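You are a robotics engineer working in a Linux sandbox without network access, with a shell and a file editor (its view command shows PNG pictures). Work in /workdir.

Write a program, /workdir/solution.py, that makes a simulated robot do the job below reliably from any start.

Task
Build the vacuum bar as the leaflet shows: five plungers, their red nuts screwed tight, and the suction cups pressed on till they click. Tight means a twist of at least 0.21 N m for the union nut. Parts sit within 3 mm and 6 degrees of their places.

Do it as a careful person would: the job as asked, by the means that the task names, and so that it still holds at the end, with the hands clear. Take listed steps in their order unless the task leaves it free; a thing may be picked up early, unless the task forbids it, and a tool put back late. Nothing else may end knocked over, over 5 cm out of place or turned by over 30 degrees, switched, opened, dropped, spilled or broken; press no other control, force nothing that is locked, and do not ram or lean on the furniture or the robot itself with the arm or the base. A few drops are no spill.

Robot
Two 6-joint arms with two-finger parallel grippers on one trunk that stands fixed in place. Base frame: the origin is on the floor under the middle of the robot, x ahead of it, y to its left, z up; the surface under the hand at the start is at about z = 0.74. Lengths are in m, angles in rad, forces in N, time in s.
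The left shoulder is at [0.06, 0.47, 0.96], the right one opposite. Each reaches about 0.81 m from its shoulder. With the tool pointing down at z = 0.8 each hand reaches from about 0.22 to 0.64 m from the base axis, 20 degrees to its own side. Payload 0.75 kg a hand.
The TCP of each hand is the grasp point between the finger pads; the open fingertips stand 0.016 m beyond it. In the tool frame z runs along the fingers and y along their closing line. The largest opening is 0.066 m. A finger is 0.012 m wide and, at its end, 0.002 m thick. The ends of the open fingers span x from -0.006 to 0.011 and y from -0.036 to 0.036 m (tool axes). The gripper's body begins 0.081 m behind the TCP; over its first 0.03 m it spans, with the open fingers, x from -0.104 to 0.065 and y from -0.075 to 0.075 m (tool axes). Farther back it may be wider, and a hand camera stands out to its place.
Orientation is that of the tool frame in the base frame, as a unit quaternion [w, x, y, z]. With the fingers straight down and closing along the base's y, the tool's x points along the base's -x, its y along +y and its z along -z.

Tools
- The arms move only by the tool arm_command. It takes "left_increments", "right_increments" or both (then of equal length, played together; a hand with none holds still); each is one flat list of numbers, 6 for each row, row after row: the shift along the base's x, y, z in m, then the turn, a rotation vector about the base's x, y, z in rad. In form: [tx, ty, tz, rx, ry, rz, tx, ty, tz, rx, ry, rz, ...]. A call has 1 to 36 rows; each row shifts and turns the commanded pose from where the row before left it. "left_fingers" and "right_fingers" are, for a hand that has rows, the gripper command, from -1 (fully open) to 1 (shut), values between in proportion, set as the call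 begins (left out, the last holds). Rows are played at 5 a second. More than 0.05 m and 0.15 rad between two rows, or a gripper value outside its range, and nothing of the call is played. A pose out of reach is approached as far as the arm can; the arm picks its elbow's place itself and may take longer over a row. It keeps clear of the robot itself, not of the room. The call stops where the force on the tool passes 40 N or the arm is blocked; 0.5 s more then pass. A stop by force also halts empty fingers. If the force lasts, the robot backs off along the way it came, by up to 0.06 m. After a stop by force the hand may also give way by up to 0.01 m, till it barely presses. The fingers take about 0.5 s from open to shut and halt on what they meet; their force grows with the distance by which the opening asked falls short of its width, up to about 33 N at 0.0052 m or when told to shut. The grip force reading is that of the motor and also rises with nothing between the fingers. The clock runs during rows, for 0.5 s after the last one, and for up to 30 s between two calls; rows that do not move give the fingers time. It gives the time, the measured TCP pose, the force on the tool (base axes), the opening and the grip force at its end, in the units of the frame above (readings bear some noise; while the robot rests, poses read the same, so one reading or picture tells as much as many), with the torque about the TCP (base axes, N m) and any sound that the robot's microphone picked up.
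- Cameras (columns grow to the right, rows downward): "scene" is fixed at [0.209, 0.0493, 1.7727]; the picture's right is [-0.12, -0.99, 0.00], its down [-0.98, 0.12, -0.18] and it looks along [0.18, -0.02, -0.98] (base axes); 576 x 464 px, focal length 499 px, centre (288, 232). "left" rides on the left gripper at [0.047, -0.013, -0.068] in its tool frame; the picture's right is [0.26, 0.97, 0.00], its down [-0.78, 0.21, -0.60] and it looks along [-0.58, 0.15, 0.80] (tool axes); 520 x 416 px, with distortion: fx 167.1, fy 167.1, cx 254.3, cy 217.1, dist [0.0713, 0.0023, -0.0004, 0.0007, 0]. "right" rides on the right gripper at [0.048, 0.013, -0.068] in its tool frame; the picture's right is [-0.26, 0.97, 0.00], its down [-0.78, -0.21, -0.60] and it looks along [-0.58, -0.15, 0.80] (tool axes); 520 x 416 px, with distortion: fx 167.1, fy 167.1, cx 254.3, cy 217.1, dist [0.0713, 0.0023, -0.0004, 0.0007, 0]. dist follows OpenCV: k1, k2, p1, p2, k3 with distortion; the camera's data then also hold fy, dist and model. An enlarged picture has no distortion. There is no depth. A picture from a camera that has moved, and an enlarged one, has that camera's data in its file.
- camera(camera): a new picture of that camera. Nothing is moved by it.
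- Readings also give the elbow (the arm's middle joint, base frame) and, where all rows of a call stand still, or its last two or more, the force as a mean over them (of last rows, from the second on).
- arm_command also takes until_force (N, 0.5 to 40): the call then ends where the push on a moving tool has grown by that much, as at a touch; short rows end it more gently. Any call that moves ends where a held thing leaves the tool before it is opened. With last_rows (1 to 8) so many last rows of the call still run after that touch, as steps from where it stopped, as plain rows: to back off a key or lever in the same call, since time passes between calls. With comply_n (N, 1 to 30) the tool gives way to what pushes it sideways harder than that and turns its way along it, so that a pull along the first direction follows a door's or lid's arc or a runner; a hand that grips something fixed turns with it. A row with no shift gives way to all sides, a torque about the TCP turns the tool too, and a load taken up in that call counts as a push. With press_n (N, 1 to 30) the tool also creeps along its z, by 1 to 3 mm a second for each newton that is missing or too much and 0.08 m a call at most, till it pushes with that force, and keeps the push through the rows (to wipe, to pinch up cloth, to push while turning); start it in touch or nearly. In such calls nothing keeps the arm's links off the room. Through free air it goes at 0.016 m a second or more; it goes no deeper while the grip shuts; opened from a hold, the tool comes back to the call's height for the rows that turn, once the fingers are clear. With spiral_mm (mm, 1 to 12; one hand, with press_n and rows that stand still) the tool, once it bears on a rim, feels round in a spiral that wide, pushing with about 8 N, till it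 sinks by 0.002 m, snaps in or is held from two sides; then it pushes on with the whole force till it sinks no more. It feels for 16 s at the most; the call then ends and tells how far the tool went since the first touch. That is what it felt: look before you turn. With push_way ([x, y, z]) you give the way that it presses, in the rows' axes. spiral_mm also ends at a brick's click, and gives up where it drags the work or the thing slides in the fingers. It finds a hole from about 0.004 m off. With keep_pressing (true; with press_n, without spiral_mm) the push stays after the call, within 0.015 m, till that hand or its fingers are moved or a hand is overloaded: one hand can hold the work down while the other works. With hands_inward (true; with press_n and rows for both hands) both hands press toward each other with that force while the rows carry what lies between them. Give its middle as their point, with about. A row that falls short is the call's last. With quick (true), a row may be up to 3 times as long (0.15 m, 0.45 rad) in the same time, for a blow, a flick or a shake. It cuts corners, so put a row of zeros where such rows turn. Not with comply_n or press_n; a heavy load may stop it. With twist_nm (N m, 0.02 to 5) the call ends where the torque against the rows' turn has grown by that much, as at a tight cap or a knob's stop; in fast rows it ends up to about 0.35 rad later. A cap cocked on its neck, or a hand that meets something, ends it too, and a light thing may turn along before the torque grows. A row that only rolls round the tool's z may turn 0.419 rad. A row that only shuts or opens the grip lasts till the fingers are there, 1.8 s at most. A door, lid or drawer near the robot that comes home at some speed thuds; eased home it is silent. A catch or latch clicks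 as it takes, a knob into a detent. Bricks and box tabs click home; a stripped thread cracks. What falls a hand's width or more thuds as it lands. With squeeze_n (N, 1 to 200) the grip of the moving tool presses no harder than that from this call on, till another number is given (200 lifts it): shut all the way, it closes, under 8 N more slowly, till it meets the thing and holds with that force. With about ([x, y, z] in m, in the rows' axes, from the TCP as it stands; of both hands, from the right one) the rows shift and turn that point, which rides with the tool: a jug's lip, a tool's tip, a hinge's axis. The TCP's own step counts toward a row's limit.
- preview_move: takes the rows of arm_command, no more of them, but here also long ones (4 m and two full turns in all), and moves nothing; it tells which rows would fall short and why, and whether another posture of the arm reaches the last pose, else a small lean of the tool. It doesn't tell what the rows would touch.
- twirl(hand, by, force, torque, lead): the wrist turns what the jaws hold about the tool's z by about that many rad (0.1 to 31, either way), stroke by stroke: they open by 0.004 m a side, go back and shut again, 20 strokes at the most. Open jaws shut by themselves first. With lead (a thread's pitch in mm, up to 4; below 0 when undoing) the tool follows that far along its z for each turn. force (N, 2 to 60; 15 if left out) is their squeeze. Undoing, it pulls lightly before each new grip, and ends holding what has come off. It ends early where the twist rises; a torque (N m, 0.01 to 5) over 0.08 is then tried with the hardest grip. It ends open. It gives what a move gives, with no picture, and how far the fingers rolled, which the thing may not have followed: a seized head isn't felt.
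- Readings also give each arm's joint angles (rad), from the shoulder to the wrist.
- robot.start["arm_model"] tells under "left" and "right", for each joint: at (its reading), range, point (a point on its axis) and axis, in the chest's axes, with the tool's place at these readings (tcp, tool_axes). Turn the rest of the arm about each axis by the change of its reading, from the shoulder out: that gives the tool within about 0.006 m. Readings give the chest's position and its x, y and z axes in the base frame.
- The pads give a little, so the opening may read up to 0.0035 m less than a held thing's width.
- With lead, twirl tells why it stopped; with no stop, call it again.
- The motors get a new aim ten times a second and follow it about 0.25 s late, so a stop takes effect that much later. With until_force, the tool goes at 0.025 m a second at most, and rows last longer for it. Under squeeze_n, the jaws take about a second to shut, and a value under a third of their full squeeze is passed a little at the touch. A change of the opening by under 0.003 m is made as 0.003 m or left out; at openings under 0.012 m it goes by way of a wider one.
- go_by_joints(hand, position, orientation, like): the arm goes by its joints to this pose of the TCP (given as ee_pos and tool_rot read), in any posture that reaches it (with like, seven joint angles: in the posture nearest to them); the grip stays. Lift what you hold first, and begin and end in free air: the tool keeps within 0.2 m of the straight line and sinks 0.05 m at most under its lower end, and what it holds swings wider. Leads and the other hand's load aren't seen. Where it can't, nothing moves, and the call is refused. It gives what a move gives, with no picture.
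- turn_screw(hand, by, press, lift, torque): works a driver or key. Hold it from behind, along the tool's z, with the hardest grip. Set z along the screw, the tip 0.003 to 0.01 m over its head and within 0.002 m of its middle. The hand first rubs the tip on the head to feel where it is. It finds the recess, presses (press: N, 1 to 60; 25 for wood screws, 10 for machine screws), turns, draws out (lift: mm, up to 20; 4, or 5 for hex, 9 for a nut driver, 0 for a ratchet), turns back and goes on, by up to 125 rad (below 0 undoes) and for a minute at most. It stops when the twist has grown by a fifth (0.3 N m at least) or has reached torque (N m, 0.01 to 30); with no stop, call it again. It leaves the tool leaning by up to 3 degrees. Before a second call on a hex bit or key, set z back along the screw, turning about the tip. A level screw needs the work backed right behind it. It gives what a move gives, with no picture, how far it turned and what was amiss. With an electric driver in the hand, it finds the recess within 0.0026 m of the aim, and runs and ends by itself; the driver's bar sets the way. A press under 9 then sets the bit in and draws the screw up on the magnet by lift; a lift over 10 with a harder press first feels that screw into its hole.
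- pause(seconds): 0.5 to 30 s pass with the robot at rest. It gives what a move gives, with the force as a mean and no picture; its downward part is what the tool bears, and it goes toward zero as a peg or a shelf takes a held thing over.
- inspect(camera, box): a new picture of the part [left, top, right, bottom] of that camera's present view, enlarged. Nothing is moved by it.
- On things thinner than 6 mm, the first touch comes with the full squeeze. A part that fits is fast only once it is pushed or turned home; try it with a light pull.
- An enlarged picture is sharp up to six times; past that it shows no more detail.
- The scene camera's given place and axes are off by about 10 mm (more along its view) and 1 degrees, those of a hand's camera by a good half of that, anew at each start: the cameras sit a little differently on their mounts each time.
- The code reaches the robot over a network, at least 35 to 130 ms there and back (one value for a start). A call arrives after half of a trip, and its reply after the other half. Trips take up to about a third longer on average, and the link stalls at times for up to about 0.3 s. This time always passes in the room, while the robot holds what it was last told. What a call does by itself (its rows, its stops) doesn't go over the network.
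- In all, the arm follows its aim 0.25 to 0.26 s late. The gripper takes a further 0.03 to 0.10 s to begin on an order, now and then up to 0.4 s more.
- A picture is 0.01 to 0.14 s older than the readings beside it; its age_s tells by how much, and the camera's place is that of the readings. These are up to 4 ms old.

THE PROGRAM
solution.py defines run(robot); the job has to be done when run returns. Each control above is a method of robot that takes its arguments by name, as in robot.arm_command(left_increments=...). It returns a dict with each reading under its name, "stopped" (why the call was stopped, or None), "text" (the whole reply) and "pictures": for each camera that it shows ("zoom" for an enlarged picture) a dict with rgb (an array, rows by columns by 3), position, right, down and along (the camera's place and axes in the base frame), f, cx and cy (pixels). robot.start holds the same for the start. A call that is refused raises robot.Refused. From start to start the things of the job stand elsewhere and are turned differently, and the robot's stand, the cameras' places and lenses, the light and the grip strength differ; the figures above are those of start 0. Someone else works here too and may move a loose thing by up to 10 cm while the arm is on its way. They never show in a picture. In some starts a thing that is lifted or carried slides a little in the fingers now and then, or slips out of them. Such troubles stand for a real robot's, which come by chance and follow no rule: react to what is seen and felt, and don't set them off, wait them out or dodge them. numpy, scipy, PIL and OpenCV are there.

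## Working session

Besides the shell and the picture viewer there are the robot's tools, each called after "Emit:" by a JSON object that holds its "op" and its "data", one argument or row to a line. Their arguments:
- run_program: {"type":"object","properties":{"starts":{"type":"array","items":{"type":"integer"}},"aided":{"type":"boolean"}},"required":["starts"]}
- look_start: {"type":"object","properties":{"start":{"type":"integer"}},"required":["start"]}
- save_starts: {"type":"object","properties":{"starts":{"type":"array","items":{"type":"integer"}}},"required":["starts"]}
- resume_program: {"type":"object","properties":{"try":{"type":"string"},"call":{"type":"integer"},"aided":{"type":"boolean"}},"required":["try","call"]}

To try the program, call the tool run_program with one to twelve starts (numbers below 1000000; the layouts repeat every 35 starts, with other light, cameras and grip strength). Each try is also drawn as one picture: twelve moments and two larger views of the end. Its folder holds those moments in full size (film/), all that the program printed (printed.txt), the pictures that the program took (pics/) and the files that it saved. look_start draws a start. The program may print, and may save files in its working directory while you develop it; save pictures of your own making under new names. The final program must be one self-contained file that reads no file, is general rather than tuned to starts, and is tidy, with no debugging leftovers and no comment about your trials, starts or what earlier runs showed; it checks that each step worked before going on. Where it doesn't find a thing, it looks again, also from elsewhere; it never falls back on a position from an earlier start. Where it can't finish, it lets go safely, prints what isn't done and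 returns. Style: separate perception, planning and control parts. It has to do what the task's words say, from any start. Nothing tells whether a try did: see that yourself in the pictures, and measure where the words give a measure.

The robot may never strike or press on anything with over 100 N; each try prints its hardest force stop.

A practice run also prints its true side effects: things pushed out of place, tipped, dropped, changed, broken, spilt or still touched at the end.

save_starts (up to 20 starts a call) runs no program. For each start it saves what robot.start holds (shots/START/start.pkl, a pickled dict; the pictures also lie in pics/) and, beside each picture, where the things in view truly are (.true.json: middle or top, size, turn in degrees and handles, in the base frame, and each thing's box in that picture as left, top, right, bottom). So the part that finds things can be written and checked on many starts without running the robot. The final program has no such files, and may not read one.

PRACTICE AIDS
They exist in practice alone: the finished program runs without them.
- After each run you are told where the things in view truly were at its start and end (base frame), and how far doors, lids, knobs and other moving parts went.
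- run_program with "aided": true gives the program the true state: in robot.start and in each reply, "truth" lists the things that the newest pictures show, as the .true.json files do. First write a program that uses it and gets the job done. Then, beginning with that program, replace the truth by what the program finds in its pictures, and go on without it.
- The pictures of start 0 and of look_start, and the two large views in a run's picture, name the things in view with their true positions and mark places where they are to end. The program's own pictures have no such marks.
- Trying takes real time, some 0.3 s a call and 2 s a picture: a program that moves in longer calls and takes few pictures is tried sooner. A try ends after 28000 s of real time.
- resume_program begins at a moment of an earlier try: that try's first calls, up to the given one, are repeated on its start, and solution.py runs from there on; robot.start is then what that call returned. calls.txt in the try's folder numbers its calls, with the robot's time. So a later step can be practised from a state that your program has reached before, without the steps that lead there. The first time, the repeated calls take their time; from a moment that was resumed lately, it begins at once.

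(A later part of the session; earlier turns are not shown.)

```bash
cd /workdir && ls && ls src && wc -l src/* && cat build.sh
```

```text
__pycache__
an_bundle.py
an_cal.py
an_dims.py
an_dims2.py
an_finger.py
an_hand.py
an_pose.py
an_rect.py
an_stiff.py
build.sh
dev.py
e1.py
e2.py
e3.py
e4.py
e5.py
explib.py
harness.py
kin.py
mont.py
offline.py
pics
py
runs
shots
solution.py
src
start0
tmp
x1.py
x2.py
x3.py
x3lib.py
x4.py
x5.py
x6.py
a_base.py
b_view.py
c_shapes.py
d_dims.py
e_fit.py
f_detect.py
g_arm.py
h_world.py
i_eye.py
k_plan.py
m_control.py
p_skills.py
z_job.py
  142 src/a_base.py
   66 src/b_view.py
  107 src/c_shapes.py
   28 src/d_dims.py
  189 src/e_fit.py
  106 src/f_detect.py
   74 src/g_arm.py
  207 src/h_world.py
  193 src/i_eye.py
  279 src/k_plan.py
  116 src/m_control.py
  280 src/p_skills.py
  119 src/z_job.py
 1906 total
#!/bin/sh
# build.sh -> final program;  build.sh exp.py -> program + harness + experiment
cd /workdir
if [ -n "$1" ]; then cat src/[a-z]_*.py harness.py "$@" > solution.py; else cat src/[a-z]_*.py > solution.py; fi
python3 -m py_compile solution.py && wc -l solution.py
```

```bash
cd /workdir && cat src/a_base.py src/b_view.py src/c_shapes.py src/d_dims.py
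```

```text
"""Builds the vacuum bar: five plungers, five union nuts, five suction cups.

Parts of this file: geometry, perception, estimation, planning, control, job.
Lengths are in metres and angles in radians unless a name says otherwise.
"""
import itertools

import cv2
import numpy as np
from scipy.optimize import linear_sum_assignment
from scipy.spatial.transform import Rotation

MM = 0.001
DEG = np.pi / 180
X, Y, UP = np.eye(3)
HANDS = ("left", "right")
TABLE_Z = 0.74
MAX_GAP = 66 * MM


class Mishap(Exception):
    """A step didn't go as planned; the job can look again and go on."""


class Unfinished(Exception):
    """The job can't be finished."""


# ======================================================================
# Geometry
# ======================================================================

def unit(v):
    v = np.asarray(v, float)
    return v / np.maximum(np.linalg.norm(v, axis=-1, keepdims=True), 1e-12)


def length(v):
    return float(np.linalg.norm(v))


def cross(a, b):
    return np.array([a[1] * b[2] - a[2] * b[1], a[2] * b[0] - a[0] * b[2], a[0] * b[1] - a[1] * b[0]])


def rot(vector):
    """Rotation matrix of a rotation vector."""
    return cv2.Rodrigues(np.asarray(vector, float))[0]


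def rotvec(matrix):
    return Rotation.from_matrix(matrix).as_rotvec()


def rot_between(a, b):
    """The smallest rotation that takes direction a to direction b."""
    axis = cross(a, b)
    return rot(unit(axis) * np.arctan2(length(axis), np.dot(a, b)))


def angle_between(a, b):
    return float(np.arctan2(length(cross(a, b)), np.dot(a, b)))


def wrap(angle):
    return (angle + np.pi) % (2 * np.pi) - np.pi


def heading(azimuth):
    return np.array([np.cos(azimuth), np.sin(azimuth), 0.0])


def azimuth_of(v):
    return float(np.arctan2(v[1], v[0]))


def across(axis):
    """Two unit vectors at right angles to the axis and to each other."""
    first = unit(cross(axis, np.eye(3)[np.argmin(np.abs(axis))]))
    return first, cross(axis, first)


def axes_of(first, second):
    """Right-handed axes: one along first, one as near to second as can be."""
    third = unit(cross(first, second))
    return np.c_[first, cross(third, first), third]


def about_y(angle):
    c, s, zero = np.cos(angle), np.sin(angle), 0 * angle
    return np.moveaxis(np.array([[c, zero, s], [zero, zero + 1, zero], [-s, zero, c]]), (0, 1), (-2, -1))


def about_z(angle):
    c, s, zero = np.cos(angle), np.sin(angle), 0 * angle
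    return np.moveaxis(np.array([[c, -s, zero], [s, c, zero], [zero, zero, zero + 1]]), (0, 1), (-2, -1))


def disc(radius):
    """A round structuring element; the radius is in cells."""
    return cv2.getStructuringElement(cv2.MORPH_ELLIPSE, (2 * int(round(radius)) + 1,) * 2)


class Pose:
    """A rigid placement: position p and axes R (as columns)."""

    def __init__(self, p, R):
        self.p, self.R = np.asarray(p, float), np.asarray(R, float)

    def __matmul__(self, other):
        return Pose(self.p + self.R @ other.p, self.R @ other.R)

    def inverse(self):
        return Pose(-self.R.T @ self.p, self.R.T)

    def out(self, points):
        """Points given in this frame, in the outer frame."""
        return np.asarray(points) @ self.R.T + self.p

    def into(self, points):
        """Points given in the outer frame, in this frame."""
        return (np.asarray(points) - self.p) @ self.R

    def shifted(self, step):
        return Pose(self.p + step, self.R)

    def turned(self, vector, about):
        turn = rot(vector)
        return Pose(about + turn @ (self.p - about), turn @ self.R)

    def nudged(self, change):
        """Shifted by change[:3] and turned by change[3:], both in its own axes."""
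        return self @ Pose(change[:3], rot(change[3:]))

    def step_to(self, other):
        return np.r_[other.p - self.p, rotvec(other.R @ self.R.T)]

    def toward(self, other, share):
        step = self.step_to(other) * share
        return Pose(self.p + step[:3], rot(step[3:]) @ self.R)


# ======================================================================
# Perception: pictures and edges
# ======================================================================

class View:
    """One picture with its camera. Pixel coordinates are array indices."""

    def __init__(self, picture):
        self.rgb = np.asarray(picture["rgb"], np.uint8)
        self.size = np.array(self.rgb.shape[1::-1])
        self.f = float(picture["f"])
        self.centre = np.array([picture["cx"], picture["cy"]], float) - 0.5
        self.dist = np.asarray(picture.get("dist", np.zeros(5)), float)
        axes = np.array([picture["right"], picture["down"], picture["along"]]).T
        self.read_pose = Pose(picture["position"], Rotation.from_matrix(axes).as_matrix())
        self.smooth = cv2.GaussianBlur(self.rgb.astype(np.float32), (0, 0), 0.9)
        self.tone = 2 * np.sqrt(100 * (self.smooth + 8))  # evens out edges in light and shade

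    def project(self, points):
        """Pixels of points that are given in the camera's frame."""
        points = np.asarray(points, float)
        xy = points[..., :2] / np.maximum(points[..., 2:], 1e-4)
        if self.dist.any():
            k1, k2, p1, p2 = self.dist[:4]
            x, y = xy[..., :1], xy[..., 1:]
            r2 = np.minimum(x * x + y * y, 9.0)
            skew = [2 * p1 * x * y + p2 * (r2 + 2 * x * x), p1 * (r2 + 2 * y * y) + 2 * p2 * x * y]
            xy = xy * (1 + k1 * r2 + k2 * r2 * r2) + np.concatenate(skew, -1)
        return xy * self.f + self.centre

    def ray(self, pixels):
        """Unit rays through pixels, in the camera's frame."""
        xy = (np.asarray(pixels, float) - self.centre) / self.f
        if self.dist.any():
            xy = cv2.undistortPoints(xy.reshape(-1, 1, 2), np.eye(3), self.dist).reshape(xy.shape)
        return unit(np.concatenate([xy, np.ones_like(xy[..., :1])], -1))

    def contains(self, pixels, margin=2):
        return np.all((pixels >= margin) & (pixels <= self.size - 1 - margin), axis=-1)

    @staticmethod
    def sample(image, pixels):
        grid = np.asarray(pixels, np.float32)
        grid = grid.reshape(len(grid), -1, 2)
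        values = cv2.remap(image, grid, None, cv2.INTER_LINEAR, borderMode=cv2.BORDER_REPLICATE)
        return values.reshape(np.shape(pixels)[:-1] + image.shape[2:])

    def edges(self, pixels, normals, reach, rising=False):
        """Offset along each normal to the nearest clear edge, and that edge's strength."""
        steps = np.arange(-reach - 1.0, reach + 1.01, 0.5)
        colours = self.sample(self.tone, pixels[:, None] + steps[:, None] * normals[:, None])
        change = colours[:, 2:] - colours[:, :-2]
        slope = np.maximum(change.sum(-1), 0) / 3 ** 0.5 if rising else np.linalg.norm(change, axis=-1)
        before, here, after = slope[:, :-2], slope[:, 1:-1], slope[:, 2:]
        peaks = (here >= before) & (here > after)
        merit = peaks * np.sqrt(here) * np.exp(-(steps[2:-2] / reach) ** 2)
        best = np.arange(len(pixels)), merit.argmax(1)
        bend = np.minimum(before[best] - 2 * here[best] + after[best], -1e-6)
        offset = steps[2:-2][best[1]] + 0.25 * np.clip((before[best] - after[best]) / bend, -1, 1)
        return offset, here[best] * peaks[best]


def robust_weights(residuals, scale):
    return 1 / (1 + (residuals / scale) ** 2) ** 2


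# ======================================================================
# Perception: the round parts and their outlines
# ======================================================================

class Shape:
    """A body of revolution, given as (radius, height) corners in millimetres.

    Rims are the circles (radius, height) that show as edges; flanks are the
    stretches (radius, height, radius, height) that show against the background.
    """
    CELL = 0.1 * MM

    def __init__(self, name, corners, rims, flanks, mark, spot=0, lying=None, waist=(0, 0), home=0):
        self.name = name
        self.rims = np.array(rims, float) * MM
        self.flanks = np.array(flanks, float) * MM
        self.mark = mark * MM  # height of the point that a picture tells best
        self.spot = spot * MM  # height of the middle of its coloured part
        self.lying = lying  # on its side: the axis's angle from upright (degrees), the level of its foot
        self.grip_height, self.grip_width = np.multiply(waist, MM)  # where the fingers take it
        self.home = home * MM  # level of its foot above the bar, once it is fitted
        corners = np.array(corners, float) * MM
        self.radius, self.height = corners.max(0)
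        solid = np.zeros((int(self.height / self.CELL) + 21, int(self.radius / self.CELL) + 21), np.uint8)
        cv2.fillPoly(solid, [np.round(corners / self.CELL + [0, 10]).astype(np.int32)], 1)
        self.solid = cv2.erode(solid, np.ones((7, 7), np.uint8)).astype(bool)

    def on_side(self, azimuth):
        """The axis, and the level of the foot above the table, when it lies toward an azimuth."""
        tilt, level = self.lying
        return np.sin(tilt * DEG) * heading(azimuth) + np.cos(tilt * DEG) * UP, level * MM

    def blocks(self, points, eye):
        """Which points the body hides from the eye (all in the body's frame)."""
        reach = np.arange(0.4, 60, 0.5)[:, None] * MM
        along = points[:, None] + reach * unit(eye - points)[:, None]
        row = np.clip(np.round(along[..., 2] / self.CELL + 10), 0, self.solid.shape[0] - 1).astype(int)
        column = np.minimum(np.hypot(along[..., 0], along[..., 1]) / self.CELL, self.solid.shape[1] - 1).astype(int)
        return self.solid[row, column].any(1)

    def outline(self, eye, spacing):
        """Points and tangents of the edges that the eye sees, in the body's frame."""
        points, tangents = [], []
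        for radius, height in self.rims:
            turn = np.linspace(0, 2 * np.pi, int(2 * np.pi * radius / spacing) + 4, endpoint=False)
            points.append(np.c_[radius * np.cos(turn), radius * np.sin(turn), np.full(len(turn), height)])
            tangents.append(np.c_[-np.sin(turn), np.cos(turn), 0 * turn])
        for r0, z0, r1, z1 in self.flanks:
            grazing = (r0 + (r1 - r0) / (z1 - z0) * (eye[2] - z0)) / max(np.hypot(eye[0], eye[1]), 1e-6)
            if abs(grazing) >= 1:
                continue
            count = int((z1 - z0) * np.hypot(eye[0], eye[1]) / length(eye) / spacing) + 1
            share = (np.arange(count)[:, None] + 0.5) / count
            for side in (-1, 1):
                outward = heading(np.arctan2(eye[1], eye[0]) + side * np.arccos(grazing))
                low, high = r0 * outward + z0 * UP, r1 * outward + z1 * UP
                points.append(low + share * (high - low))
                tangents.append(np.tile(unit(high - low), (count, 1)))
        points, tangents = np.vstack(points), np.vstack(tangents)
        seen = ~self.blocks(points, eye)
        return points[seen], tangents[seen]


class Body:
    """A shape at a place: the middle of its foot and the direction of its axis."""

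    def __init__(self, shape, foot, axis=UP):
        self.shape, self.foot, self.axis = shape, np.asarray(foot, float), unit(axis)

    @classmethod
    def at_mark(cls, shape, mark, axis=UP):
        return cls(shape, mark - shape.mark * unit(axis), axis)

    def point(self, height):
        return self.foot + height * self.axis

    @property
    def mark(self):
        return self.point(self.shape.mark)

    @property
    def upright(self):
        return self.axis[2] > 0.9

    @property
    def lying(self):
        return abs(self.axis[2]) < 0.7

    @property
    def frame(self):
        return Pose(self.foot, np.c_[np.transpose(across(self.axis)), self.axis])

    def seen_from(self, pose):
        return Body(self.shape, pose.into(self.foot), self.axis @ pose.R)

    def placed_by(self, pose):
        return Body(self.shape, pose.out(self.foot), pose.R @ self.axis)

    def hides(self, points):
        """Which points it hides from an eye at the origin."""
        frame = self.frame
        eye, local = frame.into(np.zeros(3)), frame.into(points)
        rays = unit(eye - local)
        skip = np.maximum(np.sum((self.shape.height / 2 * UP - local) * rays, 1) - 30 * MM, 0)
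        return self.shape.blocks(local + skip[:, None] * rays, eye)


PLUNGER = Shape(
    "plunger",
    corners=[(0, 0), (5, 0), (6, 0.7), (6, 15.8), (9.1, 16.3), (9.1, 17.8), (8.4, 18.7), (5.5, 18.7), (5.5, 37.7),
             (6.1, 37.7), (6.1, 48.9), (5.3, 50), (3.9, 50), (3.9, 57.1), (3, 58), (0, 58)],
    rims=[(6, 0.7), (9.1, 16.3), (9.1, 17.8), (8.4, 18.7), (6.1, 37.7), (6.1, 48.9), (3.9, 50), (3.9, 57.1), (3, 58)],
    flanks=[(6, 0.7, 6, 15.8), (6.1, 37.7, 6.1, 48.9), (3.9, 50, 3.9, 57.1)],
    mark=42, spot=54, lying=(95.6, 10.7), waist=(43, 12), home=1.75)
NUT = Shape(
    "nut",
    corners=[(10, 0), (14.7, 0), (14.7, 13.6), (6.3, 13.6), (6.3, 9.6), (10, 9.6)],
    rims=[(14.7, 0), (14.7, 13.6), (6.3, 13.6)],
    flanks=[(14.7, 0, 14.7, 13.6)], mark=12, spot=7, lying=(90, 14.7), waist=(7, 29.4), home=12.5)
CUP = Shape(
    "cup",
    corners=[(0, 0), (9, 0), (9, 10.7), (13, 12.7), (9.5, 15.2), (13, 17.8), (9.2, 20), (15.1, 24.9), (14.5, 25),
             (3.7, 22.4), (0, 22.4)],
    rims=[(9, 0), (13, 12.7), (13, 17.8), (15.1, 24.9), (3.7, 22.4)],
    flanks=[(9, 0, 9, 10.7), (9.2, 20, 15.1, 24.9)], mark=20, spot=15, lying=(78, 9.5), waist=(14, 30), home=51.5)
SOCKET = Shape(
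    "socket",
    corners=[(6.3, 0), (9.5, 0), (9.5, 9.3), (9.7, 9.3), (9.5, 18), (6.3, 18)],
    rims=[(9.5, 0), (9.7, 9.3), (9.5, 18), (6.3, 18)],
    flanks=[(9.5, 0, 9.5, 9.3), (9.7, 9.3, 9.7, 17)], mark=16)

BAR_TOP = 48 * MM  # above the table
SOCKET_PITCH = 70 * MM
```

```bash
cd /workdir && cat src/e_fit.py src/f_detect.py src/g_arm.py
```

```text
class Outline:
    """The edges of a body (given in the camera's frame) as they fall in a view."""

    def __init__(self, view, body, hidden=None):
        frame = body.frame
        self.pixel_size = length(body.mark) / view.f
        points, tangents = body.shape.outline(frame.into(np.zeros(3)), max(1.5 * self.pixel_size, 0.7 * MM))
        points = frame.out(points)
        pixels = view.project(points)
        along = unit(view.project(points + 1e-4 * tangents @ frame.R.T) - pixels)
        keep = view.contains(pixels) & (points[:, 2] > 0.01)
        if hidden is not None:
            keep &= ~hidden(points)
        self.share = keep.mean()
        self.points, self.pixels = points[keep], pixels[keep]
        self.normals = np.c_[along[:, 1], -along[:, 0]][keep]


class Fit:
    """A body fitted in the camera's frame, with the share of its outline that found an edge."""

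    def __init__(self, view, body, score, share, information):
        self.body, self.score, self.share, self.information = body, score, share, information
        x, y, z = body.mark
        self.sighting = np.array([x / z, y / z, np.log(z)])
        sideways = np.hypot(0.25 / view.f, 0.15 * MM / z) / max(score * share / 0.5, 0.3)
        self.spread = np.array([sideways, sideways, 0.015 + sideways * z / 0.01])


def edge_response(view, pixels, normals, shifts, blur):
    """Mean strength of well-directed edges under an outline, for each of some shifts."""
    low = np.maximum(pixels.min(0) + shifts.min(0) - 4, 0).astype(int)
    high = np.minimum(pixels.max(0) + shifts.max(0) + 5, view.size).astype(int)
    patch = cv2.GaussianBlur(view.tone[low[1]:high[1], low[0]:high[0]], (0, 0), blur)
    gx, gy = (cv2.Sobel(patch, cv2.CV_32F, *order) * (1 + blur) / 8 for order in ((1, 0), (0, 1)))
    xx, yy, xy = (gx * gx).sum(-1), (gy * gy).sum(-1), (gx * gy).sum(-1)
    field = np.dstack([xx - yy, 2 * xy]) / (xx + yy + 12.0 ** 2)[..., None]
    doubled = np.c_[normals[:, 0] ** 2 - normals[:, 1] ** 2, 2 * normals[:, 0] * normals[:, 1]]
    values = view.sample(field, pixels[None] + shifts[:, None] - low)
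    return np.einsum("spk,pk->s", values, doubled) / len(pixels)


def search_body(view, body, reach, depth_reach=0.0, hidden=None):
    """Moves a body across and along the line of sight to where its outline best meets edges.

    Returns how well it does so, and the body.
    """
    best, depth = (-np.inf, body), length(body.mark)
    steps = min(int(depth_reach / depth / 0.03), 5)
    for scale in 1 + 0.03 * np.arange(-steps, steps + 1):
        mark = body.mark * scale
        outline = Outline(view, Body.at_mark(body.shape, mark, body.axis), hidden)
        if len(outline.points) < 12:
            continue
        stride = max(1.0, 0.45 * MM / outline.pixel_size)
        count = min(int(reach / outline.pixel_size / stride) + 1, 36)
        shifts = np.mgrid[-count:count + 1, -count:count + 1].reshape(2, -1).T * stride
        shifts = shifts[np.hypot(*shifts.T) <= count * stride]
        thin = slice(None, None, len(outline.points) // 120 + 1)
        response = edge_response(view, outline.pixels[thin], outline.normals[thin], shifts, 0.6 * stride)
        if response.max() > best[0]:
            ray = view.ray(view.project(mark) + shifts[response.argmax()])
            best = response.max(), Body.at_mark(body.shape, ray * mark[2] / ray[2], body.axis)
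    return best


def fit_body(view, body, depth_spread, lean_spread=0.0, hidden=None, first_reach=0.9 * MM):
    """Draws a body's outline onto the edges of a view. None if too little of it shows."""
    shape, mark, axis = body.shape, body.mark, body.axis
    sight = unit(mark)
    prior = np.zeros((6, 6))
    prior[:3, :3] = np.outer(sight, sight) / depth_spread ** 2 + np.eye(3) / 0.02 ** 2
    prior[3:, 3:] = np.eye(3) / max(lean_spread, 1e-5) ** 2
    for reach in np.r_[np.geomspace(first_reach, 0.35 * MM, 5), 0.35 * MM]:
        outline = Outline(view, Body.at_mark(shape, mark, axis), hidden)
        if len(outline.points) < 12:
            return None
        reach = max(reach / outline.pixel_size, 1.5)
        offset, strength = view.edges(outline.pixels, outline.normals, reach)
        pull = np.stack([np.sum((view.project(outline.points + 1e-5 * way) - outline.pixels) * outline.normals, 1)
                         for way in np.eye(3)], 1) / 1e-5
        slopes = np.c_[pull, np.cross(outline.points - mark, pull)]
        trust = strength ** 2 / (strength ** 2 + 5.0 ** 2)
        gone = np.r_[mark - body.mark, rotvec(rot_between(body.axis, axis))]
        step = np.zeros(6)
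        for scale in (1.5, 0.8, 0.6):
            weights = trust * robust_weights(offset - slopes @ step, scale * reach) / (0.8 * reach) ** 2
            information = slopes.T * weights @ slopes
            step = np.linalg.solve(information + prior, slopes.T @ (weights * offset) - prior @ gone)
        mark, axis = mark + step[:3], rot(step[3:]) @ axis
    score = np.mean(trust * robust_weights(offset - slopes @ step, 0.7 * reach))
    return Fit(view, Body.at_mark(shape, mark, axis), float(score), outline.share, information)


def locate(view, guesses, reach, depth_spread, lean_spread=0.0, hidden=None):
    """The best fit that grows from any of some guesses, or None."""
    found = sorted((search_body(view, guess, reach, depth_spread, hidden) for guess in guesses), key=lambda f: -f[0])
    fits = [fit_body(view, body, depth_spread, lean_spread, hidden) for _, body in found[:3]]
    return max((fit for fit in fits if fit), key=lambda fit: fit.score, default=None)


def finger_corners(gap, side, back=35):
    """Corners of a finger's last stretch (back millimetres long) in the tool's frame."""
    corners = [(x, side * (y + gap / 2 / MM), 16 - depth)
               for depth in (0, back)
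               for x in (-1.86 - 0.345 * depth, 8.01 + 0.204 * depth)
               for y in (0.03 + 0.092 * depth, 1.59 + 0.432 * depth)]
    return np.array(corners) * MM


def finger_shadow(mount, gap):
    """A test for the points (camera's frame) that lie behind the fingers."""
    hulls = []
    for side in (-1, 1):
        corners = mount.into(finger_corners(gap, side, back=55))
        flat = corners[:, :2] / corners[:, 2:]
        hulls.append(flat[cv2.convexHull(flat.astype(np.float32), returnPoints=False).ravel()])

    def hidden(points):
        flat = points[:, :2] / np.maximum(points[:, 2:], 1e-4)
        result = np.zeros(len(points), bool)
        for hull in hulls:
            along = unit(np.roll(hull, -1, 0) - hull)
            outside = (flat[:, None] - hull) * np.c_[along[:, 1], -along[:, 0]]
            result |= outside.sum(-1).max(1) < 0.006
        return result

    return hidden


def bar_shadow(frame):
    """A test for the points that lie behind the bar, whose frame is given in the camera's."""
    eye, corners = frame.into(np.zeros(3)), np.array([[[-183, -20, 8]], [[183, 20, BAR_TOP / MM - 1.5]]]) * MM

    def hidden(points):
        local = frame.into(points)
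        enter, leave = np.sort((corners - local) / (eye - local + 1e-12), axis=0)
        return np.maximum(enter.max(1), 0) < np.minimum(leave.min(1), 1)

    return hidden


def finger_outline(mount, gap):
    """Points and tangents along the outline of both fingertips, in the tool's frame."""
    points, tangents = [], []
    for side in (-1, 1):
        corners = finger_corners(gap, side)
        seen = mount.into(corners)
        hull = cv2.convexHull((seen[:, :2] / seen[:, 2:]).astype(np.float32), returnPoints=False).ravel()
        for first, second in zip(hull, np.roll(hull, -1)):
            if min(first, second) < 4:
                edge = corners[second] - corners[first]
                count = int(np.sqrt(length(edge) / MM) * 2.2)
                points += [corners[first] + edge * (k + 0.7) / (count + 0.4) for k in range(count)]
                tangents += [unit(edge)] * count
    return np.array(points), np.array(tangents)


def fit_mount(shots, nominal, change):
    """The camera's true place on the hand, from (view, opening) pairs that show the fingers.

    Returns a score, the change from the nominal mount and its information matrix.
    """
    prior = np.diag(1 / np.r_[[7 * MM] * 3, [0.5 * DEG] * 3] ** 2)
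    widest = min(view.f for view, _ in shots)
    for reach in (0.16, 0.12, 0.08, 0.05, 0.03, 0.02, 0.012, 0.008, 0.005, 0.005, 0.005):
        information, pull, scores = np.zeros((6, 6)), np.zeros(6), []
        mount = nominal.nudged(change)
        for view, gap in shots:
            if reach > 0.04 and view.f > widest:
                continue
            points, tangents = finger_outline(mount, gap)
            pixels = view.project(mount.into(points))
            along = unit(view.project(mount.into(points + 1e-4 * tangents)) - pixels)
            normals = np.c_[along[:, 1], -along[:, 0]]
            span = max(reach * view.f, 1.5)
            offset, strength = view.edges(pixels, normals, span, rising=True)
            dark = view.sample(view.smooth, pixels + (offset[:, None] - 2.5) * normals).max(-1) < 95
            inside = view.contains(pixels, 3)
            weights = inside * dark * (strength > 6) * robust_weights(offset, 0.8 * span)
            slopes = np.stack([np.sum((view.project(nominal.nudged(change + 1e-5 * way).into(points)) - pixels)
                                      * normals, 1) for way in np.eye(6)], 1) / 1e-5
            information += slopes.T * weights @ slopes / (0.3 * span) ** 2
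            pull += slopes.T @ (weights * offset) / (0.3 * span) ** 2
            scores.append(weights.sum() / max(inside.sum(), 1))
        change = change + np.linalg.solve(information + prior, pull - prior @ change)
    return min(scores), change, information


# ======================================================================
# Perception: finding things by their colours
# ======================================================================

TABLE_COLOUR = np.array([112.0, 137.0, 117.0])
BAR_TABS = np.array([[along, side, 8] for along in (-151, 151) for side in (-33, 33)]) * MM


def white_balance(view):
    """Gains that give the table, as this camera sees it, its usual colour."""
    r, g, b = np.moveaxis(view.smooth, -1, 0)
    greenish = (g > 1.04 * r) & (g > 1.02 * b) & (g * g > 1.25 * r * b) & (g > 50)
    return TABLE_COLOUR / np.median(view.smooth[greenish], 0) if greenish.mean() > 0.02 else np.ones(3)


class Colours:
    """Masks of the colours that matter in a view."""

    def __init__(self, view, gains):
        r, g, b = np.moveaxis(view.smooth * gains + 4, -1, 0).astype(np.float32)
        self.red = (r > 1.8 * g) & (r > 1.8 * b) & (g < 1.4 * b) & (r > 40)
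        self.blue = (b > 2.1 * r) & (b > 1.35 * g) & (b > 50)
        self.orange = (r > 1.4 * g) & (g > 1.7 * b) & (r > 60)
        self.table = (g > 1.11 * r) & (g < 1.5 * r) & (g > 1.06 * b) & (g < 1.35 * b) & (g > 50)
        self.grey = (np.max([r, g, b], 0) < 1.17 * np.min([r, g, b], 0)) & (g > 70) & ~self.table
        self.yellow = (np.minimum(r, g) - b) / (g + 20)
        by_orange = cv2.dilate(cv2.erode(np.uint8(self.orange), np.ones((3, 3))), np.ones((9, 9))) > 0
        self.brassy = (r < 1.42 * g) & (r > 0.93 * g) & ~by_orange

    def brass(self, width):
        """Yellow specks that are narrower than `width` pixels."""
        speck = cv2.morphologyEx(self.yellow, cv2.MORPH_TOPHAT, disc(int(width) // 2))
        return self.brassy & (self.yellow > 0.13) & (speck > 0.13)


def on_level(camera, rays, z):
    """Where rays of a camera meet a level plane; those that miss it end far away."""
    rays = rays @ camera.R.T
    return camera.p + rays * (camera.p[2] - z) / np.maximum(-rays[..., 2:], 1e-3)


def spots(view, camera, mask, z, narrowest, widest):
    """The middles of the blobs that, taken to be at height z, have a fitting width."""
    found = []
    for contour in cv2.findContours(mask.astype(np.uint8), cv2.RETR_LIST, cv2.CHAIN_APPROX_NONE)[0]:
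        if cv2.contourArea(contour, oriented=True) > 0:
            continue
        corners = contour + np.array([[-0.5, 0], [0.5, 0], [0, -0.5], [0, 0.5]])
        rays = view.ray(cv2.convexHull(corners.reshape(-1, 2).astype(np.float32))[:, 0])
        facing = axes_of(unit(rays.mean(0)), X)
        flat = rays @ facing
        middle, sides, _ = cv2.minAreaRect((flat[:, 1:] / flat[:, :1]).astype(np.float32))
        point = on_level(camera, facing @ np.r_[1, middle], z)
        distance = length(point - camera.p)
        if narrowest < max(sides) * distance < widest and distance < 0.6:
            found.append(point)
    return found


def share_in(view, camera, mask, points):
    """The share of some points (on the last axis but one) that fall on a mask."""
    seen = camera.into(points)
    pixels = view.project(seen)
    columns, rows = np.moveaxis(np.clip(np.round(pixels), 0, view.size - 1).astype(int), -1, 0)
    return np.mean(mask[rows, columns] & view.contains(pixels, 0) & (seen[..., 2] > 0.01), -1)


def find_leads(view, camera, colours, table_z):
    """Where there seem to be parts on the table: (shape, a point in it)."""
    ring = np.array([heading(turn) for turn in np.arange(16) * np.pi / 8]) * 32 * MM
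    brass = colours.brass(view.f * 18 * MM / (camera.p[2] - table_z))
    leads = []
    for shape, mask, widths in ((NUT, colours.red, (20, 62)), (CUP, colours.blue, (20, 68)), (PLUNGER, brass, (4, 16))):
        for point in spots(view, camera, mask, table_z + shape.spot, *np.multiply(widths, MM)):
            if share_in(view, camera, colours.table, point * [1, 1, 0] + table_z * UP + ring) > 0.2:
                leads.append((shape, point))
    return leads


def find_bar(view, camera, colours, table_z):
    """The bar's (x, y, yaw) by its orange feet and grey top, roughly. None if it doesn't show."""
    tabs = (BAR_TABS[:, None] + np.array([[0, 0, 0], [9, 0, 0], [-9, 0, 0], [0, 7, 0], [0, -7, 0]]) * MM)
    top = np.array([[x, y, BAR_TOP / MM] for x in range(-170, 171, 17) for y in (-14, 14)]) * MM
    yaws = np.arange(0, 360, 1.0) * DEG
    turns = np.array([about_z(yaw) for yaw in yaws])
    best = 0.8, None
    for spot, tab in itertools.product(spots(view, camera, colours.orange, table_z + 8 * MM, 15 * MM, 45 * MM),
                                       BAR_TABS[:2]):
        middles = spot - turns @ tab
        feet, band = (np.einsum("nij,pj->npi", turns, points.reshape(-1, 3)) + middles[:, None]
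                      for points in (tabs, top))
        score = (share_in(view, camera, colours.orange, feet) + share_in(view, camera, colours.grey, band)
                 - 3 * share_in(view, camera, colours.table, band))
        score = np.convolve(np.r_[score[-1], score, score[0]], [0.25, 0.5, 0.25], "valid")
        if score.max() > best[0]:
            best = score.max(), np.r_[middles[score.argmax(), :2], yaws[score.argmax()] % np.pi]
    return best[1]


def resting(shape, camera, point, table_z, poses):
    """The bodies, one for each (axis, level) pose, whose coloured spot a camera would see at a point."""
    ray = unit(camera.into(point))
    return [Body(shape, on_level(camera, ray, table_z + level + shape.spot * axis[2]) - shape.spot * axis, axis)
            for axis, level in poses]


# ======================================================================
# Estimation: the arms and the world
# ======================================================================

class Arm:
    """The kinematics of one arm. The left arm's angles are mirrored, so both share the formulas."""
    JOINTS = [0, 1, 3, 4, 5, 6]
    STIFFNESS = np.array([60, 300, 230, 105, 40, 10])  # N m / rad

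    def __init__(self, start, name):
        model = start["arm_model"][name]
        _, shoulder, elbow, _, wrist, _ = np.array(model["point"])[self.JOINTS]
        self.shoulder = shoulder + start["chest position"]
        self.upper, self.fore = length(elbow - shoulder), length(wrist - elbow)
        self.hand = length(model["tcp"] - wrist)
        self.bend = np.arctan2(np.dot(cross(UP, elbow - shoulder), model["axis"][1]),
                               elbow[2] - shoulder[2]) - model["at"][1]
        self.mirror = np.array([-1, 1, 1, -1, 1, -1]) if name == "left" else np.ones(6)
        self.limits = np.array(model["range"])[self.JOINTS]
        self.reach = self.upper + self.fore - 14 * MM  # of the wrist, with the elbow still bent
        tool = Pose(np.add(model["tcp"], start["chest position"]),
                    Rotation.from_matrix(np.transpose(model["tool_axes"])).as_matrix())
        self.wide_view = View(start["pictures"][name])
        self.mount = tool.inverse() @ self.wide_view.read_pose

    def chain(self, angles):
        """The tool's pose, and a point on each joint's axis with that axis."""
        swing = about_z(angles[0])
        elbow = self.shoulder + self.upper * swing @ about_y(angles[1] + self.bend)[:, 2]
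        forearm = swing @ about_y(angles[1] + angles[2]) @ about_z(angles[3])
        wrist = elbow + self.fore * forearm[:, 2]
        tool = forearm @ about_y(angles[4]) @ about_z(angles[5])
        points = np.array([self.shoulder, self.shoulder, elbow, wrist, wrist, wrist])
        axes = np.array([UP, swing[:, 1], swing[:, 1], forearm[:, 2], forearm[:, 1], tool[:, 2]])
        return Pose(wrist + self.hand * tool[:, 2], tool), points, axes

    def pose(self, angles):
        return self.chain(angles)[0]

    def stretch(self, pose):
        """From the shoulder to the wrist."""
        return pose.p - self.hand * pose.R[..., 2] - self.shoulder

    def angles(self, pose):
        """Joint angles for a pose or an array of poses; for one out of reach, those of the stretched arm."""
        x, y, z = np.moveaxis(self.stretch(pose), -1, 0)
        span = np.clip(np.sqrt(x * x + y * y + z * z), 0.05, self.upper + self.fore - 1e-4)
        at_shoulder = np.arccos((span ** 2 + self.upper ** 2 - self.fore ** 2) / (2 * span * self.upper))
        at_wrist = np.arccos((span ** 2 + self.fore ** 2 - self.upper ** 2) / (2 * span * self.fore))
        swing, slope = np.arctan2(y, x), np.arctan2(np.hypot(x, y), z)
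        lift = slope - at_shoulder - self.bend
        hand = np.swapaxes(about_z(swing) @ about_y(slope + at_wrist), -1, -2) @ pose.R
        return np.stack([swing, lift, slope + at_wrist - lift, np.arctan2(hand[..., 1, 2], hand[..., 0, 2]),
                         np.arccos(np.clip(hand[..., 2, 2], -1, 1)), np.arctan2(hand[..., 2, 1], -hand[..., 2, 0])], -1)

    def within_reach(self, pose):
        """The pose, drawn level toward the shoulder if it lies too far out."""
        stretch = self.stretch(pose)
        excess = length(stretch[:2]) - np.sqrt((self.reach + 6 * MM) ** 2 - stretch[2] ** 2)
        return pose.shifted(-unit(stretch * [1, 1, 0]) * max(excess, 0))

    def strain(self, angles, force):
        """How far the aim of each joint has to lie beyond its angle for the tool to push with a force."""
        tool, points, axes = self.chain(angles)
        return np.cross(axes, tool.p - points) @ force / self.STIFFNESS

    def load(self, angles):
        """Roughly the torque with which the arm's weight bears on each joint."""
        tool, points, axes = self.chain(angles)
        centres = np.array([points[1:3].mean(0), points[2:4].mean(0), points[3], tool.out([-0.015, 0, -0.11])])
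        weights = np.array([8, 6, 3, 7]) * (np.arange(6)[:, None] <= [1, 2, 3, 5])
        return np.einsum("jm,jmk,jk->j", weights, np.cross(UP, centres - points[:, None]), axes)
```

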